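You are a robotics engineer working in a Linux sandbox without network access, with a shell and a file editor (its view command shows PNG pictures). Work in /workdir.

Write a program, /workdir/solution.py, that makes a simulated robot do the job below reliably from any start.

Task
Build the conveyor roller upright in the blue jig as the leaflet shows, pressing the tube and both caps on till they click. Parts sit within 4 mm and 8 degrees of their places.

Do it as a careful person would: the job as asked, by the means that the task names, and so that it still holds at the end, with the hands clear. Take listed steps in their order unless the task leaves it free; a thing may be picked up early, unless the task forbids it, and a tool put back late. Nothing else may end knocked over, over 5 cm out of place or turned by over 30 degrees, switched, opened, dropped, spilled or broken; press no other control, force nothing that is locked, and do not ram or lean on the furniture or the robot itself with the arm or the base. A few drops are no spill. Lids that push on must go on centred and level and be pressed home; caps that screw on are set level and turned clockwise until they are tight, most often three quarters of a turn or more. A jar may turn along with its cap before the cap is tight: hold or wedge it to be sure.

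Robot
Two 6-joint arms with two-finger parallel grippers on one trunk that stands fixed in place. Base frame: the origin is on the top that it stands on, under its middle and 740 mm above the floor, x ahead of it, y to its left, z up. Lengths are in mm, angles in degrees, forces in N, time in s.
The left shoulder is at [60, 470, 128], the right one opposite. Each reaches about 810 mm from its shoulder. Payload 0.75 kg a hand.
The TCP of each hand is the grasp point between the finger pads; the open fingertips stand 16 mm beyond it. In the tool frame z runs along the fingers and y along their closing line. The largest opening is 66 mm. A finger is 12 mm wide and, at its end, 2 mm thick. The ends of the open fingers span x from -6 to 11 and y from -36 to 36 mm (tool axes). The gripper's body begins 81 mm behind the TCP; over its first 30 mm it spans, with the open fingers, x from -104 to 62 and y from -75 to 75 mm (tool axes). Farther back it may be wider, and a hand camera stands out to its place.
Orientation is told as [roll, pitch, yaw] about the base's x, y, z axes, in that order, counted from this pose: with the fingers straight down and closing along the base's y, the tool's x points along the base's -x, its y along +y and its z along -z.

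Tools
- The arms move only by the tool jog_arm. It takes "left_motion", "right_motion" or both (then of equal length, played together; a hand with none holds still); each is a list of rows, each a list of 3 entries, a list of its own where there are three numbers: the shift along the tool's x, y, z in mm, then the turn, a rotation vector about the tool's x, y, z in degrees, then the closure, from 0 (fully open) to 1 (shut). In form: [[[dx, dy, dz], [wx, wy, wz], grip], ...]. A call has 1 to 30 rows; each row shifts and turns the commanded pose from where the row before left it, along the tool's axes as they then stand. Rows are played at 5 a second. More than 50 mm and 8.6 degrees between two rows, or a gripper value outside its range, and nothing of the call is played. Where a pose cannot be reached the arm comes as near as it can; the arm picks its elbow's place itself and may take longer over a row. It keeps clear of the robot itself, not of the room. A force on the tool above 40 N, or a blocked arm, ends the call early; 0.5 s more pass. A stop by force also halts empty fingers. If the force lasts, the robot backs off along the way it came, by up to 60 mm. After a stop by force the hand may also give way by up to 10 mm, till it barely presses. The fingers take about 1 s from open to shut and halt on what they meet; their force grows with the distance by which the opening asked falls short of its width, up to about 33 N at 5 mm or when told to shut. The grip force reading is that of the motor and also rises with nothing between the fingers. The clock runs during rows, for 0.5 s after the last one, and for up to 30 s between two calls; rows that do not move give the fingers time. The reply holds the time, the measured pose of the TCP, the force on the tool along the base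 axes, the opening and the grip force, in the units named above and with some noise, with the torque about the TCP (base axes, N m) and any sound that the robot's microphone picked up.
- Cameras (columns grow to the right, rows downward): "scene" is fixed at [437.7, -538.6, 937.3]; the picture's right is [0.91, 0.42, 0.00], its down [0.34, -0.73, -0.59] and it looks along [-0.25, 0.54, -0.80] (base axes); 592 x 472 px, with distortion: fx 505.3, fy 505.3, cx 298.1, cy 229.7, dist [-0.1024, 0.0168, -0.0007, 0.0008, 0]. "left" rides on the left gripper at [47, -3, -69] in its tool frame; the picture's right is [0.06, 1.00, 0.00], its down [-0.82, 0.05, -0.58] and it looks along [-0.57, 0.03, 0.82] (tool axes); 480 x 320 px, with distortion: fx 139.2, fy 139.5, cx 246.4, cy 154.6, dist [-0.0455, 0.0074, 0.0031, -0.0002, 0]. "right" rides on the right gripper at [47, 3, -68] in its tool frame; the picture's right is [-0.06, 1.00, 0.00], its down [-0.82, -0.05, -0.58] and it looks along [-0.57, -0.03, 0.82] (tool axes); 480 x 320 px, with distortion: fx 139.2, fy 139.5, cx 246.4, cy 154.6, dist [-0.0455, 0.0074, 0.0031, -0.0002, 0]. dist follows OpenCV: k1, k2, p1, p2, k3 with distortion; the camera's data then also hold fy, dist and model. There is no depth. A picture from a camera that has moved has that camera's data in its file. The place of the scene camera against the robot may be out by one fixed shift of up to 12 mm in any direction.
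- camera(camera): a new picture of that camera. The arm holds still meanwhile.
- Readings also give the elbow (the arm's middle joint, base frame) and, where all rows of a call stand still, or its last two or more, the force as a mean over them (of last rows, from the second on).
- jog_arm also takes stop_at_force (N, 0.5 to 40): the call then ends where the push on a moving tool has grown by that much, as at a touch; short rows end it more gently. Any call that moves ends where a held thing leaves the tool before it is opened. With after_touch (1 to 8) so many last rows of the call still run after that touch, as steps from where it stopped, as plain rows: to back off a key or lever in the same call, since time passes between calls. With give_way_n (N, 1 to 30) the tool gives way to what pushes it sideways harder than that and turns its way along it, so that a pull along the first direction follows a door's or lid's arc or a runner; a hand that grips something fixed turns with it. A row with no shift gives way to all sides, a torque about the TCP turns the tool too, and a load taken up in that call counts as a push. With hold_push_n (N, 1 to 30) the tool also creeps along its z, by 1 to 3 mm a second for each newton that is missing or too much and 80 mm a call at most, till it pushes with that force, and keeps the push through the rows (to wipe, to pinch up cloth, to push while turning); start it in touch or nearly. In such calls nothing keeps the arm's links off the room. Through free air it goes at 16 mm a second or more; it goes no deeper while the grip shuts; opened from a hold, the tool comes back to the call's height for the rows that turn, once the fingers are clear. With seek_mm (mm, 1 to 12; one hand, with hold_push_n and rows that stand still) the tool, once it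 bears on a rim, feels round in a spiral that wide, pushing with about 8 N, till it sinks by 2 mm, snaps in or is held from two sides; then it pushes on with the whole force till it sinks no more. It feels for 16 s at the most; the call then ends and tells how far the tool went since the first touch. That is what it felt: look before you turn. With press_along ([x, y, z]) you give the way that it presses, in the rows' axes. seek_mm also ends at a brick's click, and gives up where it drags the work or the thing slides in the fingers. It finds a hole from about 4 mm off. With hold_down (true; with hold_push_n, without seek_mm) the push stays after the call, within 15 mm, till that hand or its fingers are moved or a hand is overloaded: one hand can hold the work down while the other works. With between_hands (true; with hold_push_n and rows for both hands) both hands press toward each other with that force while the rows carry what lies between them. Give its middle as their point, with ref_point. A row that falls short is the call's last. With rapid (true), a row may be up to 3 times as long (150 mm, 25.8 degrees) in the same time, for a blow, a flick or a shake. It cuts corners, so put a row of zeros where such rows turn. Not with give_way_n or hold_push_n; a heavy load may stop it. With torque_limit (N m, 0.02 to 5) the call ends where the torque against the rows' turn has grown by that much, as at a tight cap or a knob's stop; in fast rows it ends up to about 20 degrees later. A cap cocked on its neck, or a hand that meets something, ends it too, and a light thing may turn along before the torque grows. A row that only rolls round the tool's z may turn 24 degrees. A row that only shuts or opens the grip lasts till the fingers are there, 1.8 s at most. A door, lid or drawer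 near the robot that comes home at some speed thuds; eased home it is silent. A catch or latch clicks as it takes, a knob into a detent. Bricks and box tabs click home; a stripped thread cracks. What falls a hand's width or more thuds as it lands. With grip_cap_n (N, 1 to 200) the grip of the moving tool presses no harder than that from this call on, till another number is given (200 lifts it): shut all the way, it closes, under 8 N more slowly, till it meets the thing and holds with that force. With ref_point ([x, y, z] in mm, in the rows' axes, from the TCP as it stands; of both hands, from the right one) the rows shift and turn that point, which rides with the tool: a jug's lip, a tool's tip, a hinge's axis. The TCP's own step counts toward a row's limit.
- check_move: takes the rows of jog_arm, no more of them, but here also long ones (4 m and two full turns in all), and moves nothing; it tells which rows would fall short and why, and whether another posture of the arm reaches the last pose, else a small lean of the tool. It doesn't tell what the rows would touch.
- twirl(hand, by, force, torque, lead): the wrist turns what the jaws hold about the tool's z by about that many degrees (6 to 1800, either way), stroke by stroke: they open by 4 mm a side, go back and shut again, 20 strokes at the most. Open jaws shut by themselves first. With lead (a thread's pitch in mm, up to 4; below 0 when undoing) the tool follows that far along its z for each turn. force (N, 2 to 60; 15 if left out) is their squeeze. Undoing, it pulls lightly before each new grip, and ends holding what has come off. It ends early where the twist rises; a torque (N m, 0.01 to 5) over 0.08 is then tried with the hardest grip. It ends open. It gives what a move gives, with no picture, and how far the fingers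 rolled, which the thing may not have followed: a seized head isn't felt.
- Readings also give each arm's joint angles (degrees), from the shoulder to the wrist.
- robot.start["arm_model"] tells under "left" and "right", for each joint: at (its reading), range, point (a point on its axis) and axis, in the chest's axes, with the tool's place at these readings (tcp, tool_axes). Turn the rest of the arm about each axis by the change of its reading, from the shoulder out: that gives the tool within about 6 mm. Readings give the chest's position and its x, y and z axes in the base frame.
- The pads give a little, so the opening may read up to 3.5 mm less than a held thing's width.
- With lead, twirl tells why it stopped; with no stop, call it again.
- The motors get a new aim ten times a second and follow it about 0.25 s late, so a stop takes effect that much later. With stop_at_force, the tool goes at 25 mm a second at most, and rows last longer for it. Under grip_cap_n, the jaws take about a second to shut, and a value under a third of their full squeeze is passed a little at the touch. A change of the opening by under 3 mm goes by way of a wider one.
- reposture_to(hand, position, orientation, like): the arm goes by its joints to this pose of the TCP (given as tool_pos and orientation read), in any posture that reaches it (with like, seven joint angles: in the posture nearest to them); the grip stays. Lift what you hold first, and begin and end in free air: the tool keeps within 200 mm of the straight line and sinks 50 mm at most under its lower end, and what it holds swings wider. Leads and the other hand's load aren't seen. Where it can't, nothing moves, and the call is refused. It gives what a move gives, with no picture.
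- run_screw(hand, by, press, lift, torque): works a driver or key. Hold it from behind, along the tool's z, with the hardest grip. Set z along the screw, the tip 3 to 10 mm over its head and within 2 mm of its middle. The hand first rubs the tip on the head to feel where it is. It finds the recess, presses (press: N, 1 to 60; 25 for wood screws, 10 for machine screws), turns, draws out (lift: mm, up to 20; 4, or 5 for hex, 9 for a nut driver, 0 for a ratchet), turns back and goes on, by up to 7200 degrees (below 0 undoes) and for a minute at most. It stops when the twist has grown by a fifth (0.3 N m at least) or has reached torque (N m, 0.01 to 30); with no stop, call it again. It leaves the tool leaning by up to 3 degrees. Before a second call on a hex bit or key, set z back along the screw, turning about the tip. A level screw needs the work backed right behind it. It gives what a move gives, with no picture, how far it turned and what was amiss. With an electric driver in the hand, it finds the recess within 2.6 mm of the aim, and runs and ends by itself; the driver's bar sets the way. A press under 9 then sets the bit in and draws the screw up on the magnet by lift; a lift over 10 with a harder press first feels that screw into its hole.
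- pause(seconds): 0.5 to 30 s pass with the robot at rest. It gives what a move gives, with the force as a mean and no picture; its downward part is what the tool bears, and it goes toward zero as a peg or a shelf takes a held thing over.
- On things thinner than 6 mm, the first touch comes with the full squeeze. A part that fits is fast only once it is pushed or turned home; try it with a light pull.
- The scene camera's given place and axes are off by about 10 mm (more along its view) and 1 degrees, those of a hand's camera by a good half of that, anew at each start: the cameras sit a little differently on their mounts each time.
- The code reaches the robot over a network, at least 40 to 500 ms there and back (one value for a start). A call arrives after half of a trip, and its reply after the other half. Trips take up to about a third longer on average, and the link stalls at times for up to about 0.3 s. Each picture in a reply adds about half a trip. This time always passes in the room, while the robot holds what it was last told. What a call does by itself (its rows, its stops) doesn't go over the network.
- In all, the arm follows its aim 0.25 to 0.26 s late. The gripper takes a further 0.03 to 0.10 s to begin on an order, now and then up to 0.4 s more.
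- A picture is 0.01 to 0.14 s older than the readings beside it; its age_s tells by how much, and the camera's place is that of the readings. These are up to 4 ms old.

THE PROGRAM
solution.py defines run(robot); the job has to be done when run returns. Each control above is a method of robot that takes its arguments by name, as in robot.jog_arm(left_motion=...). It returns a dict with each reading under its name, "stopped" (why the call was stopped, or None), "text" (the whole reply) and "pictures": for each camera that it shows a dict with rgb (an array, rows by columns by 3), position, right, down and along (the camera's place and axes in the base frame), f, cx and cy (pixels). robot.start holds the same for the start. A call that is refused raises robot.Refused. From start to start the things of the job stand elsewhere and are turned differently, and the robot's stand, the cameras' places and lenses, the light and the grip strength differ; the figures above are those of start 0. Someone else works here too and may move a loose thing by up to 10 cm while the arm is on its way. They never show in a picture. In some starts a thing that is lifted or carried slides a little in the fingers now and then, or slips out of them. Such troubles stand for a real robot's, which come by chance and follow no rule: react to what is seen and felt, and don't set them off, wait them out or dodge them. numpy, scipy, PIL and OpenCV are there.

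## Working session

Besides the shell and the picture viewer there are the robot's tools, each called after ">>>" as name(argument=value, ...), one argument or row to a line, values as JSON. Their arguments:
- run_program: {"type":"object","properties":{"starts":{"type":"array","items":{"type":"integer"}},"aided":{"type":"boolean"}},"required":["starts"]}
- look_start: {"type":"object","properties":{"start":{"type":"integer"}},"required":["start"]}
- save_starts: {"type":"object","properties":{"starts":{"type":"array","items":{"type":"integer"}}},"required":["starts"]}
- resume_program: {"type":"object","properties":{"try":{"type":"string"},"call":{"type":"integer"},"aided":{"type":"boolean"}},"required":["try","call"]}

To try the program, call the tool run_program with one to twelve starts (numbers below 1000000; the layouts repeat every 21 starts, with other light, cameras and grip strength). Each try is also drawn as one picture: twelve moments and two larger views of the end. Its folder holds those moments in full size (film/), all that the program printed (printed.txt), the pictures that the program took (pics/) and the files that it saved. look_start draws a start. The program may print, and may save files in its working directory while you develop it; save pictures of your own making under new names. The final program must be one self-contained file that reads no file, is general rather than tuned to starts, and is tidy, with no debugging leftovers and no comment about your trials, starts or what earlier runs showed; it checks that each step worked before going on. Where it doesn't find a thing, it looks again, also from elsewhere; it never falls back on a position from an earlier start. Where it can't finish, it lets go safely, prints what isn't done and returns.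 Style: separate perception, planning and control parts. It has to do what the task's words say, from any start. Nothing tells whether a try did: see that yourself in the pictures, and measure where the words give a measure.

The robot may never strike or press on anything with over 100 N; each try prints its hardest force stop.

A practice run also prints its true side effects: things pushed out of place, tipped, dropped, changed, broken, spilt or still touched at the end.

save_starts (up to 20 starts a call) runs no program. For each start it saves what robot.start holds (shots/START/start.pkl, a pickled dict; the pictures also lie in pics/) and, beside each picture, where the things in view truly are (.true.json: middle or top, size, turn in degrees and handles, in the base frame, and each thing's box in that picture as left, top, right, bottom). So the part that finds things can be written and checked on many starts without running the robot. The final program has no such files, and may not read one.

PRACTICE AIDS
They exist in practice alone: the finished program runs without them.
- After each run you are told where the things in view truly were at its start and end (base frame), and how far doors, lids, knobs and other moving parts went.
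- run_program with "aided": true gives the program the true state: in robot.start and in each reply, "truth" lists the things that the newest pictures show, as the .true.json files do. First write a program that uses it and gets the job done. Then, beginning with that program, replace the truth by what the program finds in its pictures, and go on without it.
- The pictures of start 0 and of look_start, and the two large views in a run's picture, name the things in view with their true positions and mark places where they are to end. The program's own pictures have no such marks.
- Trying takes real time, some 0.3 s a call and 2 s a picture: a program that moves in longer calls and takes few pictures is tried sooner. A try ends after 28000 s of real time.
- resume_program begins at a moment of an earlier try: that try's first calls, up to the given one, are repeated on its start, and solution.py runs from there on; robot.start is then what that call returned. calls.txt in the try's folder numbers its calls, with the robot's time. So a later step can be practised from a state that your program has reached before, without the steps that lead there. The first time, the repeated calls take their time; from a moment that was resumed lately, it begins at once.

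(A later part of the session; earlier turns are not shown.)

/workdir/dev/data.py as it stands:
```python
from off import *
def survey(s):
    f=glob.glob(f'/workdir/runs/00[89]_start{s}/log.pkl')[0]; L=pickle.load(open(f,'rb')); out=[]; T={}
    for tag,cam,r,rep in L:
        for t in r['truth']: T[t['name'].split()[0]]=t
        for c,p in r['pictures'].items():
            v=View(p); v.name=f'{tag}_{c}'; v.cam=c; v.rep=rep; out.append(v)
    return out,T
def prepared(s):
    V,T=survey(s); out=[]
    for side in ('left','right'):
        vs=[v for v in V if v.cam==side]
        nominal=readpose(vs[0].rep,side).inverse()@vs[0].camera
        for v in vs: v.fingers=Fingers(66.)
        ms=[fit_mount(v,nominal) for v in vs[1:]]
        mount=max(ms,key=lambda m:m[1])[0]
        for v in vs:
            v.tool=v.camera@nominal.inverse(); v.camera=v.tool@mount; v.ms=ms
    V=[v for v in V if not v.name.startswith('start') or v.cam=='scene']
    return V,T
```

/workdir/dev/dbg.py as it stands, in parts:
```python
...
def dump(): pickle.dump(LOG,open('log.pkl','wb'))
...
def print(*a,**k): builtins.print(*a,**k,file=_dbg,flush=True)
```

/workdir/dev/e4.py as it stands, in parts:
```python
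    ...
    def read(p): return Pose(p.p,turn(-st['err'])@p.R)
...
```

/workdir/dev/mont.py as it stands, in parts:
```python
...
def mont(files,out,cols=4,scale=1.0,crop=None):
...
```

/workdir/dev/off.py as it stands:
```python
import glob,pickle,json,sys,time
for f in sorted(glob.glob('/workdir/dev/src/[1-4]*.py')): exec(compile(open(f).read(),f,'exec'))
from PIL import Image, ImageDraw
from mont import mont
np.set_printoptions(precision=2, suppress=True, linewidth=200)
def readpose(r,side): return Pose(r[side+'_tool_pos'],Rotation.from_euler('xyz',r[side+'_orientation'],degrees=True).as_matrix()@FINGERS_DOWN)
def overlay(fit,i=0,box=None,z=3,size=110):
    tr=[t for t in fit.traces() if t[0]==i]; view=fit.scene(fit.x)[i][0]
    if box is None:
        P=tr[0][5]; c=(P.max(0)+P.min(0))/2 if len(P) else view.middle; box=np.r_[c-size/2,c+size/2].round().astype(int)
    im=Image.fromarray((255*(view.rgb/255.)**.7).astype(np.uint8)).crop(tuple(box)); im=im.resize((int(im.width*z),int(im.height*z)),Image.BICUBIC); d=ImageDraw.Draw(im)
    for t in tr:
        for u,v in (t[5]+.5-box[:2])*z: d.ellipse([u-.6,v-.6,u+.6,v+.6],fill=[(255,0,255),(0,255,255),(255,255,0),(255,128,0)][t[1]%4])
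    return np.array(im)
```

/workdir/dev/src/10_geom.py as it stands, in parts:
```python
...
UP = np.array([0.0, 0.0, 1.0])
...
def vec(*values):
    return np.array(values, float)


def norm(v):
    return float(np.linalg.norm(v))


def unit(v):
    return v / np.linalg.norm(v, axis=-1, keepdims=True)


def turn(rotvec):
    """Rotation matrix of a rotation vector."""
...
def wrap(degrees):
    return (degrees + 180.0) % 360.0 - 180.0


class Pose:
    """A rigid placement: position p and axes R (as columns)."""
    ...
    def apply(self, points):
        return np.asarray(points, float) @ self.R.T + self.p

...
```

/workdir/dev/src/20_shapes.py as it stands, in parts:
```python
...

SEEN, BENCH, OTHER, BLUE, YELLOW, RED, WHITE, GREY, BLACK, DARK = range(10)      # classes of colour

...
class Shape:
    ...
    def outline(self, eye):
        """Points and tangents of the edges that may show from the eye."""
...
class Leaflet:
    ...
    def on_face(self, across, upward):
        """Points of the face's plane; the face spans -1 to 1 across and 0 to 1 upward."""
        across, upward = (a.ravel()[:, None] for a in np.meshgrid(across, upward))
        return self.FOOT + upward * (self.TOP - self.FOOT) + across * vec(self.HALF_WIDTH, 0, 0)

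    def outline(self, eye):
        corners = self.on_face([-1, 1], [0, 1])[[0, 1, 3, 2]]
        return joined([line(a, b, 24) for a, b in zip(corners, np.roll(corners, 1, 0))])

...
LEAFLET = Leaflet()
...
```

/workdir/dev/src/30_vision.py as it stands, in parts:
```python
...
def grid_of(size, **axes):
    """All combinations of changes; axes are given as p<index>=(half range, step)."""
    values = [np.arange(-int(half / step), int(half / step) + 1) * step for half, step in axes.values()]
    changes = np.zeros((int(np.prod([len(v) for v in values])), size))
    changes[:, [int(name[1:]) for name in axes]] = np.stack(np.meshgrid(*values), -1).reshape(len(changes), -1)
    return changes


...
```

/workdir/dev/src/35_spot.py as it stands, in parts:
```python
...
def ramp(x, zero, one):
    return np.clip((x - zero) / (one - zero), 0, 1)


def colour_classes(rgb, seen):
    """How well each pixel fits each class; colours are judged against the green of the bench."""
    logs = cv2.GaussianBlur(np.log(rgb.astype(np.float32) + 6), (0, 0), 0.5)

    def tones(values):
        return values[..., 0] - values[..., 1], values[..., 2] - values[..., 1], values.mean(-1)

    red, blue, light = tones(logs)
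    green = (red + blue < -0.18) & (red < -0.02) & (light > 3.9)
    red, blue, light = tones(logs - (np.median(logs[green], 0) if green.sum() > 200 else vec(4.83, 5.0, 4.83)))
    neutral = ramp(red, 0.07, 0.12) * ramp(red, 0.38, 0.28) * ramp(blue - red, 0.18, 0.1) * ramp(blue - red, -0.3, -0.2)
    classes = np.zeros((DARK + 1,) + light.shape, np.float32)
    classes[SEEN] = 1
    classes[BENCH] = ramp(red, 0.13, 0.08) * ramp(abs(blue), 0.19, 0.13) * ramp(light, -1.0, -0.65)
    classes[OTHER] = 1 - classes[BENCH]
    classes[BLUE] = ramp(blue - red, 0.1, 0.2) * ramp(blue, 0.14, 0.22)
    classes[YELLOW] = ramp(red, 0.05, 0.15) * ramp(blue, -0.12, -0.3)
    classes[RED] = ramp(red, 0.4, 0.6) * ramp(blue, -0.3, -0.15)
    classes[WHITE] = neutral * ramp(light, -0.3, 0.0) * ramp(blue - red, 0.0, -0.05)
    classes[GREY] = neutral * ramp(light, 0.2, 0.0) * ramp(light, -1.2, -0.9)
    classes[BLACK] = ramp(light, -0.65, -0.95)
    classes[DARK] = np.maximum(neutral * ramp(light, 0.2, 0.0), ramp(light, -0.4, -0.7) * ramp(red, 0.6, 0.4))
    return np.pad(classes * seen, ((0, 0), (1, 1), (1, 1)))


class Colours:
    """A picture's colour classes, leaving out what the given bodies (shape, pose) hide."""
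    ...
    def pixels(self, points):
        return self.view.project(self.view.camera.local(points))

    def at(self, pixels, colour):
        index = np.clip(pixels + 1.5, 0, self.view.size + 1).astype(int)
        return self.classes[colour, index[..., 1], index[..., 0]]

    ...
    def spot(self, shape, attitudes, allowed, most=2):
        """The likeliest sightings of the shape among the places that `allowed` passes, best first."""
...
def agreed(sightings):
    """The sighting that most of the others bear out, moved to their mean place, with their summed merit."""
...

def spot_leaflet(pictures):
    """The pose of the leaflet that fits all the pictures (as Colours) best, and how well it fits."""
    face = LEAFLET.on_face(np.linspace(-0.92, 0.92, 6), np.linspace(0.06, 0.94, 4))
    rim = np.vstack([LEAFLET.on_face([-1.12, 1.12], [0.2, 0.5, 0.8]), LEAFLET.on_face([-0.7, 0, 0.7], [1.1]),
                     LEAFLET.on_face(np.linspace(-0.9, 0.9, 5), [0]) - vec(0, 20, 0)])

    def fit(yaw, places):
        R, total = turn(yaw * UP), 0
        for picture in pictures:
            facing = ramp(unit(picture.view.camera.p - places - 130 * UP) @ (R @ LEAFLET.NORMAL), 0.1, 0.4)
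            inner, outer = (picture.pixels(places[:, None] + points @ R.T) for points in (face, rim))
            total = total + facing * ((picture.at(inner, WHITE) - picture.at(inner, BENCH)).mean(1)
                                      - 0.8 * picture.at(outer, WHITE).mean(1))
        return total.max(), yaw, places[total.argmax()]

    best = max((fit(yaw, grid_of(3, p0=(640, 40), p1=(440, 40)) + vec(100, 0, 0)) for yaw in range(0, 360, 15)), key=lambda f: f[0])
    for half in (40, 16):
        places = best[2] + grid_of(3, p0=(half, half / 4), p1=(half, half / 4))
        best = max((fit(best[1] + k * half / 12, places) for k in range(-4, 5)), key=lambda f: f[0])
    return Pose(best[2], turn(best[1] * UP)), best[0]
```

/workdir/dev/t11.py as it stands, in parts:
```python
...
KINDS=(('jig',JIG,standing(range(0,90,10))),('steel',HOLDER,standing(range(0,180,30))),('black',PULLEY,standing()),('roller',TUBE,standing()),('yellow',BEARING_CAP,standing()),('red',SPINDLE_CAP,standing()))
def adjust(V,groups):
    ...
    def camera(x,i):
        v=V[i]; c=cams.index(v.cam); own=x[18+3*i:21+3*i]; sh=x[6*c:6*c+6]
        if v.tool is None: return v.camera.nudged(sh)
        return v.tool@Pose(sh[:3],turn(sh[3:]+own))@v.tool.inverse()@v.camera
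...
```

View /tmp/m.png

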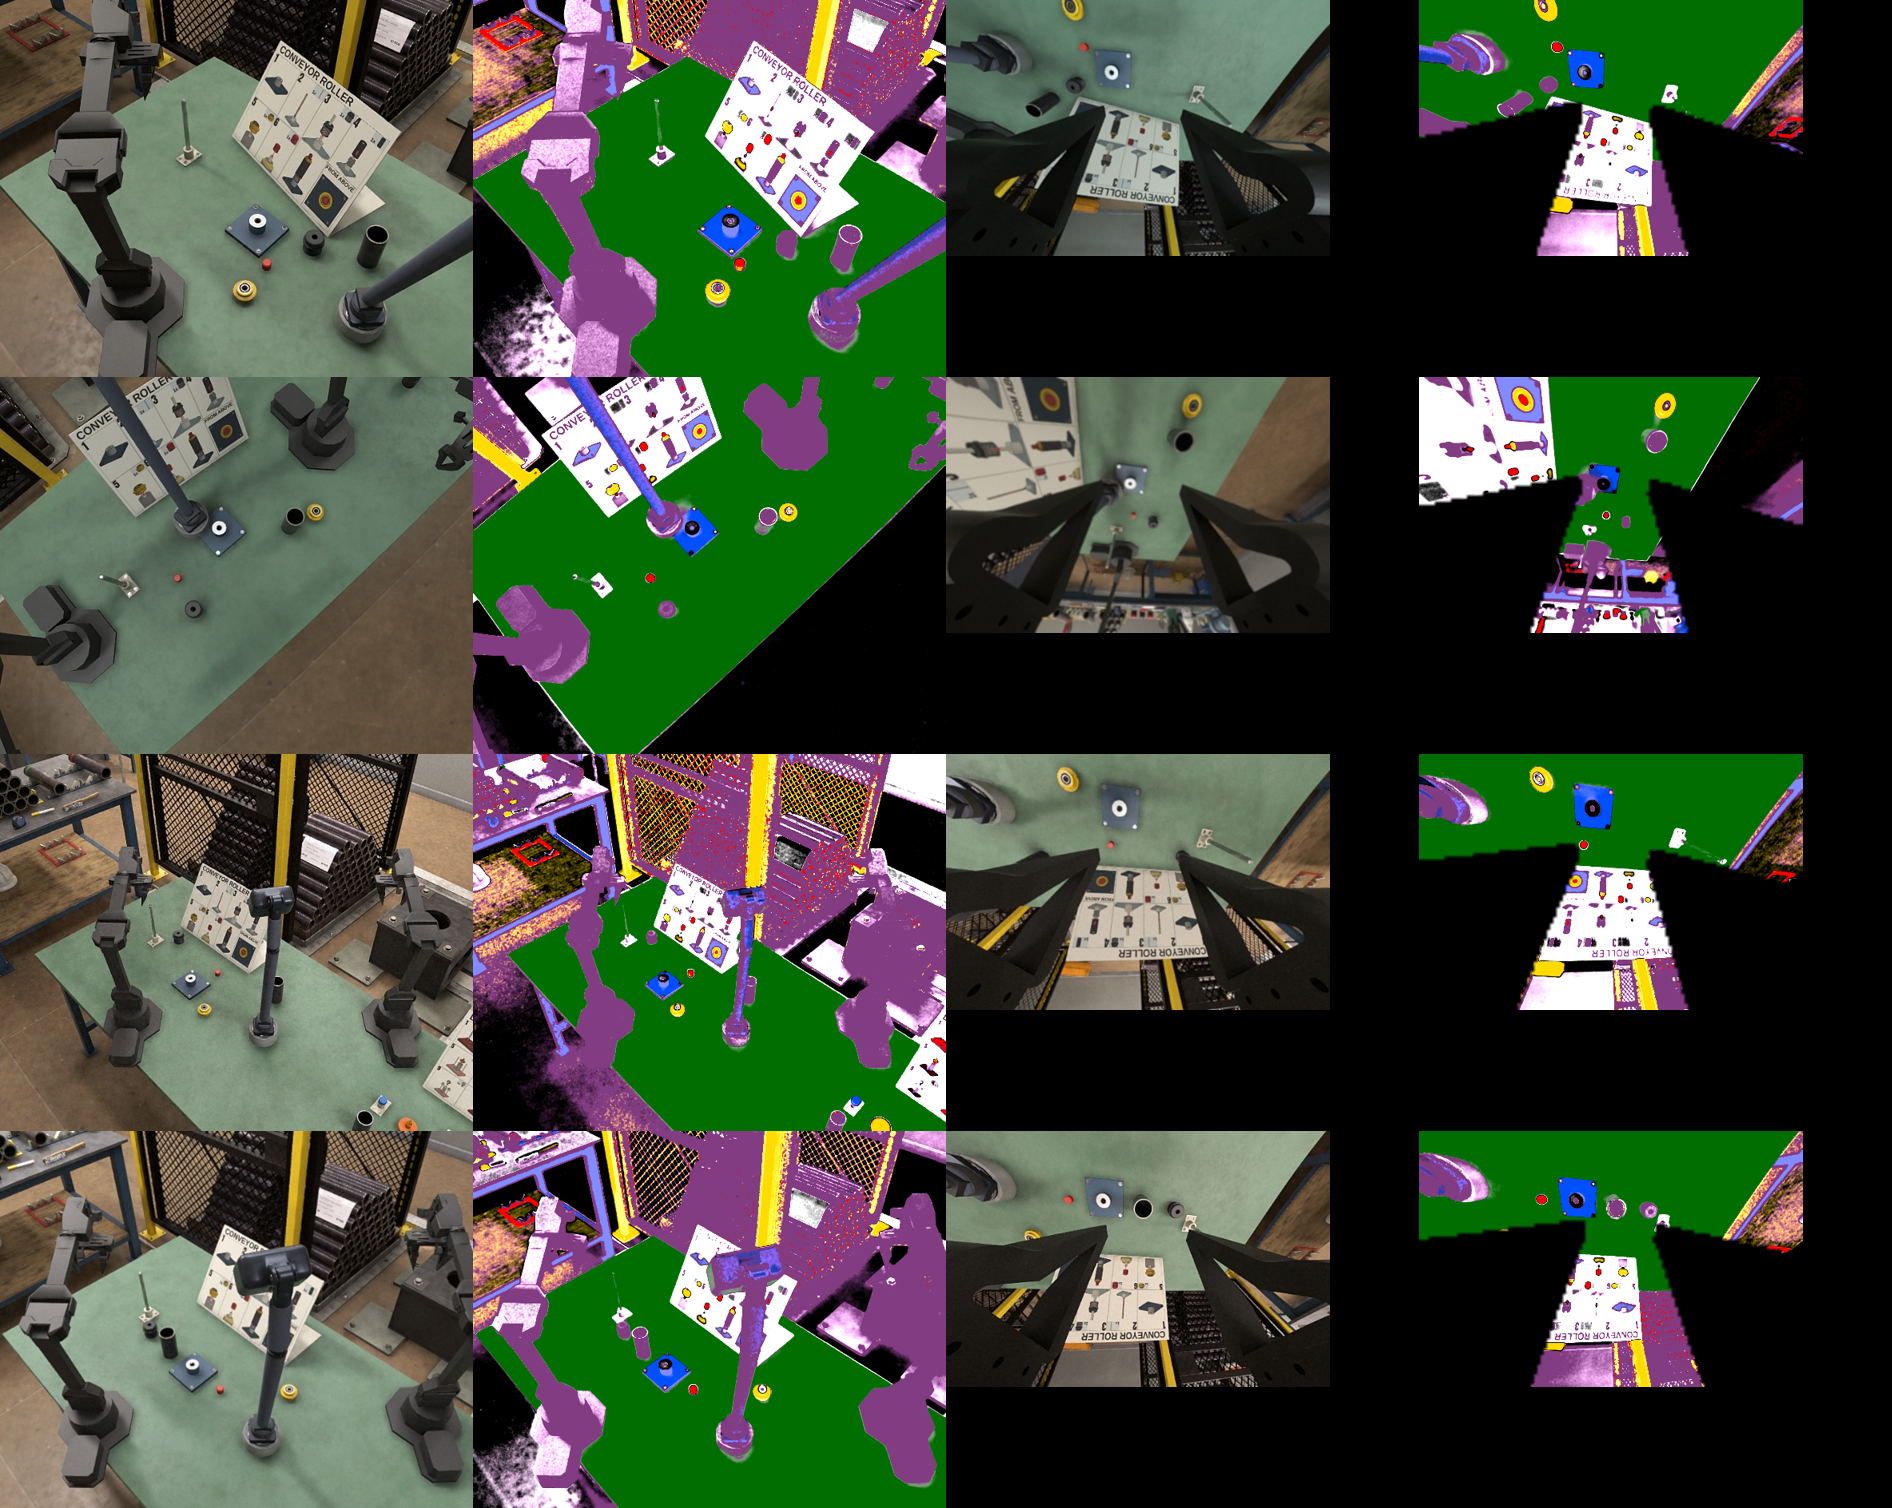

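```bash
cd /workdir/dev; python3 - <<'E'
p='/workdir/dev/src/35_spot.py'; s=open(p).read()
s=s[:s.index('def spot_leaflet')]+'''def spot_leaflet(pictures):
    """The pose of the leaflet that fits all the pictures (as Colours) best, and how well it fits."""
    def fit(yaw, places, density):
        across, upward = np.linspace(-0.97, 0.97, 3 * density), np.linspace(0.02, 0.98, 2 * density)
        face = LEAFLET.on_face(across, upward)
        rim = np.vstack([points for gap in (16 / density, 60 / density) for points in (
            LEAFLET.on_face(vec(-1, 1) * (1 + gap / 210), upward), LEAFLET.on_face(across, [1 + gap / 300]),
            LEAFLET.on_face(across, [0]) - vec(0, gap, 0))])
        R, total = turn(yaw * UP), 0
        for picture in pictures:
            facing = ramp(unit(picture.view.camera.p - places - 130 * UP) @ (R @ LEAFLET.NORMAL), 0.1, 0.4)
            inner, outer = (picture.pixels(places[:, None] + points @ R.T) for points in (face, rim))
            total = total + facing * ((picture.at(inner, PAPER) - picture.at(inner, BENCH)).mean(1)
                                      - 0.6 * picture.at(outer, WHITE).mean(1))
        return total.max(), yaw, places[total.argmax()]

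    everywhere = grid_of(3, p0=(600, 40), p1=(400, 40)) + vec(100, 0, 0)
    best = max((fit(yaw, everywhere, 2) for yaw in range(0, 360, 15)), key=lambda f: f[0])
    for half in (100, 50, 25, 12):
        places = best[2] + grid_of(3, p0=(half, half / 5), p1=(half, half / 5))
        best = max((fit(best[1] + k * half / 25, places, 4) for k in range(-4, 5)), key=lambda f: f[0])
    return Pose(best[2], turn(best[1] * UP)), best[0]
'''
s=s.replace("""    classes[GREY] =""","""    classes[PAPER] = cv2.morphologyEx(classes[WHITE], cv2.MORPH_CLOSE, np.ones((17, 17))) * classes[OTHER]
    classes[GREY] =""")
open(p,'w').write(s)
p='/workdir/dev/src/20_shapes.py'; s=open(p).read()
s=s.replace("WHITE, GREY, BLACK, DARK = range(10)","WHITE, PAPER, GREY, BLACK, DARK = range(11)")
open(p,'w').write(s)
E
python3 t11.py | cut -d'|' -f1,2 | paste - - -
```

```text
0 leaf 1.3 e7,-1 e7,-1 | jig [77. 40.] n5 	1 leaf 1.8 e42,14 e41,12 | jig [231. 200.] n7 	2 leaf 2.4 e4,0 e2,-1 | jig [235. 204.] n8 
3 leaf 1.6 e1,-1 e5,-0 | jig [132. -25.] n8 	4 leaf 1.5 e63,23 e68,19 | jig [236. 202.] n6 	5 leaf 2.2 e8,-0 e8,1 | jig [244. 204.] n6 
6 leaf 2.1 e6,-0 e7,1 | jig [235. 200.] n7 	7 leaf 1.9 e1,1 e3,0 | jig [237. 273.] n7 	8 leaf 1.5 e52,31 e50,29 | jig [127.  -7.] n8 
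9 leaf 1.6 e3,0 e6,1 | jig [232. 203.] n6 	10 leaf 1.4 e1,-1 e6,-1 | jig [78. 42.] n7 	11 leaf 1.0 e7,1 e10,1 | jig [121.  -9.] n4 
12 leaf 2.1 e8,-1 e3,-1 | jig [235. 279.] n6 	13 leaf 1.1 e92,-50 e93,-49 | jig [130.  42.] n8 	14 leaf 1.0 e85,35 e71,33 | jig [83. 38.] n4 
15 leaf 2.1 e5,0 e6,-0 | jig [232. 203.] n6 	16 leaf 2.4 e4,-1 e4,-0 | jig [234. 202.] n7 	17 leaf 1.3 e44,13 e36,11 | jig [127.  38.] n7 
18 leaf 2.2 e6,-1 e6,0 | jig [234. 203.] n7 	19 leaf 2.0 e29,8 e23,5 | jig [238. 203.] n8 	20 leaf 2.1 e41,14 e37,12 | jig [235. 201.] n6 
```

```bash
cd /workdir/dev; cat > t12.py <<'E'
from data import *
import os
exec(open('t11.py').read().split('res={}')[0])
def adjusted(s):
    f=f'/tmp/adj{s}.pkl'; V,T=prepared(s); V=V[1:]
    C=[Colours(v,[(v.fingers,v.tool)] if v.tool else []) for v in V]
    if not os.path.exists(f):
        groups=[]
        for n,sh,at in KINDS:
            S=[(i,x) for i,c in enumerate(C) for x in c.spot(sh,at,allowed)]; b=agreed([x._replace(error=2*x.error) for i,x in S])
            groups.append((sh.height/2 if not sh.plate else sh.plate[2],[(i,x) for i,x in S if x.score>.45 and norm(x.place-b.place)<25+3*x.error]))
        cams,P,x=adjust(V,groups); pickle.dump([(c.p,c.R) for c in cams],open(f,'wb'))
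    for v,c in zip(V,pickle.load(open(f,'rb'))): v.camera=Pose(*c)
    return V,C,T
if __name__=='__main__':
  ims=[]
  for s in map(int,sys.argv[1:]):
    V,C,T=adjusted(s); L,sc=spot_leaflet(C); t=T['leaflet']; P=Pose([*t['centre'][:2],0],turn(vec(0,0,t['yaw'])))
    for v,c in zip(V,C):
        if v.name in('0_right',): continue
        im=Image.fromarray((v.rgb*.5+c.classes[PAPER,1:-1,1:-1,None]*120).astype(np.uint8)); d=ImageDraw.Draw(im)
        for Q,col in ((L,'red'),(P,'cyan')):
            for u,w in c.pixels(Q.apply(LEAFLET.outline(0)[0])): d.ellipse([u-2,w-2,u+2,w+2],fill=col)
        ims.append(np.array(im.resize((320,240))))
  mont(ims,'/tmp/m.png',6,1)
E
python3 t12.py 1 4 8 13 14
```

```text
(no output)
```

View /tmp/m.png

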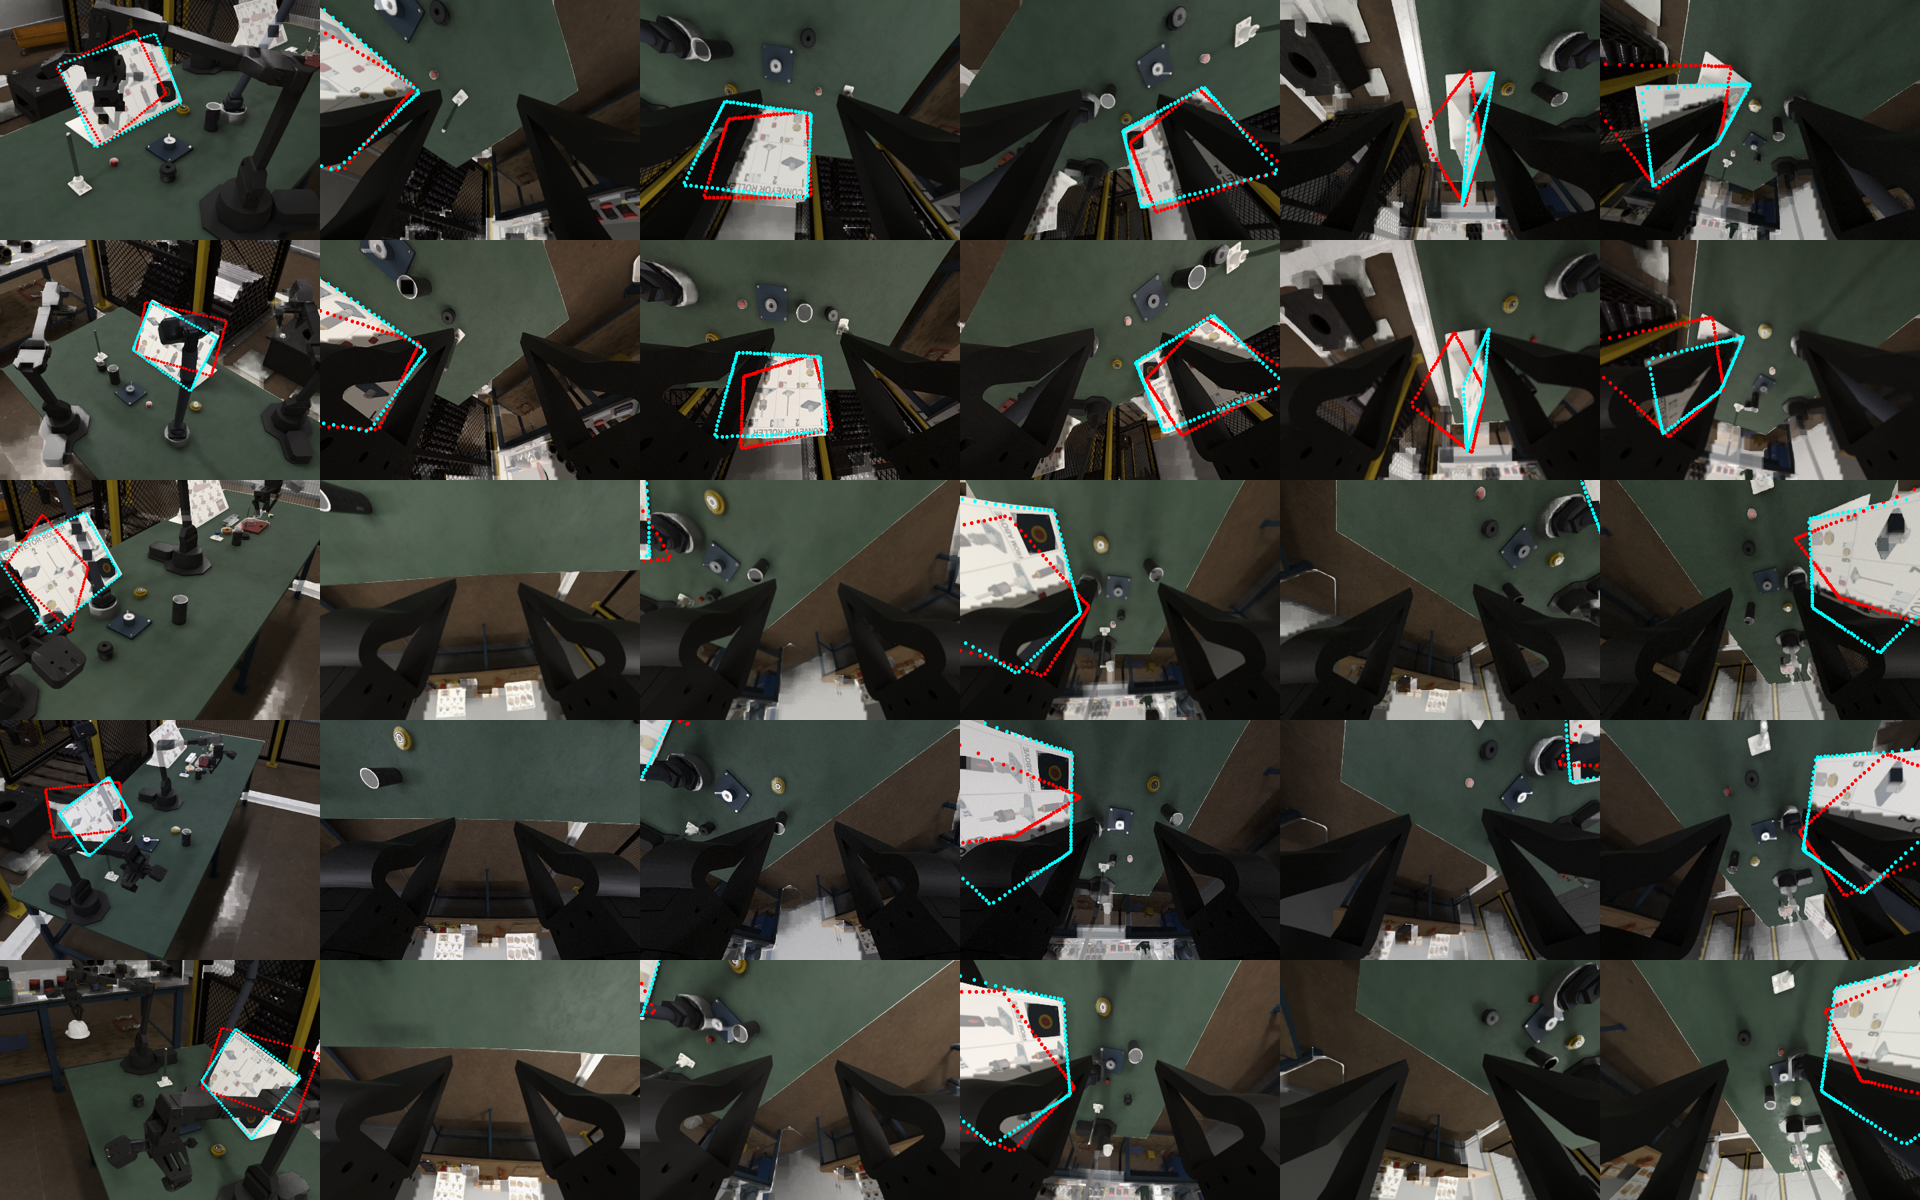

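```bash
cd /workdir/dev; python3 - <<'E'
p='/workdir/dev/src/35_spot.py'; s=open(p).read()
s=s[:s.index('def spot_leaflet')]+'''def spot_leaflet(pictures):
    """The pose of the leaflet that fits all the pictures (as Colours) best, and how well it fits."""
    def fit(yaw, places, count, gap):
        across, upward = np.linspace(-0.9, 0.9, count + 1), np.linspace(0.08, 0.92, count)
        inner, outer = (np.vstack([LEAFLET.on_face(vec(-1, 1) * (1 + out / 210), upward),
                                   LEAFLET.on_face(across, [-out / 300, 1 + out / 300])]) for out in (-gap, gap))
        R, total = turn(yaw * UP), 0
        for picture in pictures:
            facing = (picture.view.camera.p - places - R @ LEAFLET.FOOT) @ (R @ LEAFLET.NORMAL) > 0
            face, within, beyond = (picture.pixels(places[:, None] + points @ R.T)
                                    for points in (LEAFLET.on_face(across, upward), inner, outer))
            border = picture.at(within, PAPER) * (picture.at(beyond, SEEN) + picture.at(beyond, BENCH) - 2 * picture.at(beyond, PAPER))
            total = total + facing * (border.mean(1) + (0.3 * picture.at(face, WHITE) - picture.at(face, BENCH)).mean(1))
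        return total.max(), yaw, places[total.argmax()]

    everywhere = grid_of(3, p0=(600, 40), p1=(400, 40)) + vec(100, 0, 0)
    best = max((fit(yaw, everywhere, 3, 35) for yaw in range(0, 360, 12)), key=lambda f: f[0])
    for half in (100, 50, 25):
        places = best[2] + grid_of(3, p0=(half, half / 5), p1=(half, half / 5))
        best = max((fit(best[1] + k * half / 25, places, 8, half / 4) for k in range(-4, 5)), key=lambda f: f[0])
    return Pose(best[2], turn(best[1] * UP)), best[0]
'''
open(p,'w').write(s)
E
cat > /tmp/a.py <<'E'
import sys; sys.path.insert(0,'/workdir/dev')
from t12 import *
yaw=lambda L:np.degrees(np.arctan2(L.R[1,0],L.R[0,0]))
for s in range(21):
    V,C,T=adjusted(s); t0=time.time(); L,sc=spot_leaflet(C); tl=T['leaflet']
    print(s,f"{sc:.2f} e{norm(L.p[:2]-tl['centre'][:2]):.0f},{wrap(yaw(L)-tl['yaw']):.0f} {time.time()-t0:.1f}s", tl['centre'][:2],tl['yaw'])
E
python3 /tmp/a.py | paste - - -
```

```text
0 1.71 e1,0 1.3s [-215.0, 151.0] 79.0	1 2.48 e7,1 1.3s [396.0, -26.0] -134.0	2 3.76 e6,1 0.9s [441.0, 64.0] -148.0
3 2.08 e3,-1 0.8s [-149.0, -213.0] 133.0	4 1.78 e4,1 1.0s [471.0, -4.0] -136.0	5 3.47 e8,-1 0.9s [322.0, -19.0] -129.0
6 2.92 e8,-0 1.1s [485.0, 46.0] -137.0	7 3.31 e3,-0 1.3s [406.0, 37.0] -133.0	8 1.61 e10,0 1.3s [-185.0, 10.0] 96.0
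9 2.14 e5,0 1.3s [320.0, -63.0] -130.0	10 2.17 e3,-1 1.3s [-202.0, 99.0] 86.0	11 1.74 e7,0 1.3s [-208.0, -4.0] 90.0
12 2.33 e9,1 1.3s [514.0, 132.0] -134.0	13 2.17 e0,1 1.3s [-190.0, 40.0] 84.0	14 1.76 e3,-1 1.3s [-227.0, 12.0] 87.0
15 1.79 e9,0 1.3s [459.0, 92.0] -131.0	16 3.64 e4,-1 1.3s [359.0, 13.0] -115.0	17 1.34 e2,-1 1.3s [-175.0, -58.0] 84.0
18 2.10 e2,-1 1.3s [512.0, 49.0] -125.0	19 2.23 e4,1 0.8s [475.0, -26.0] -132.0	20 1.89 e3,1 1.0s [490.0, -12.0] -134.0
```

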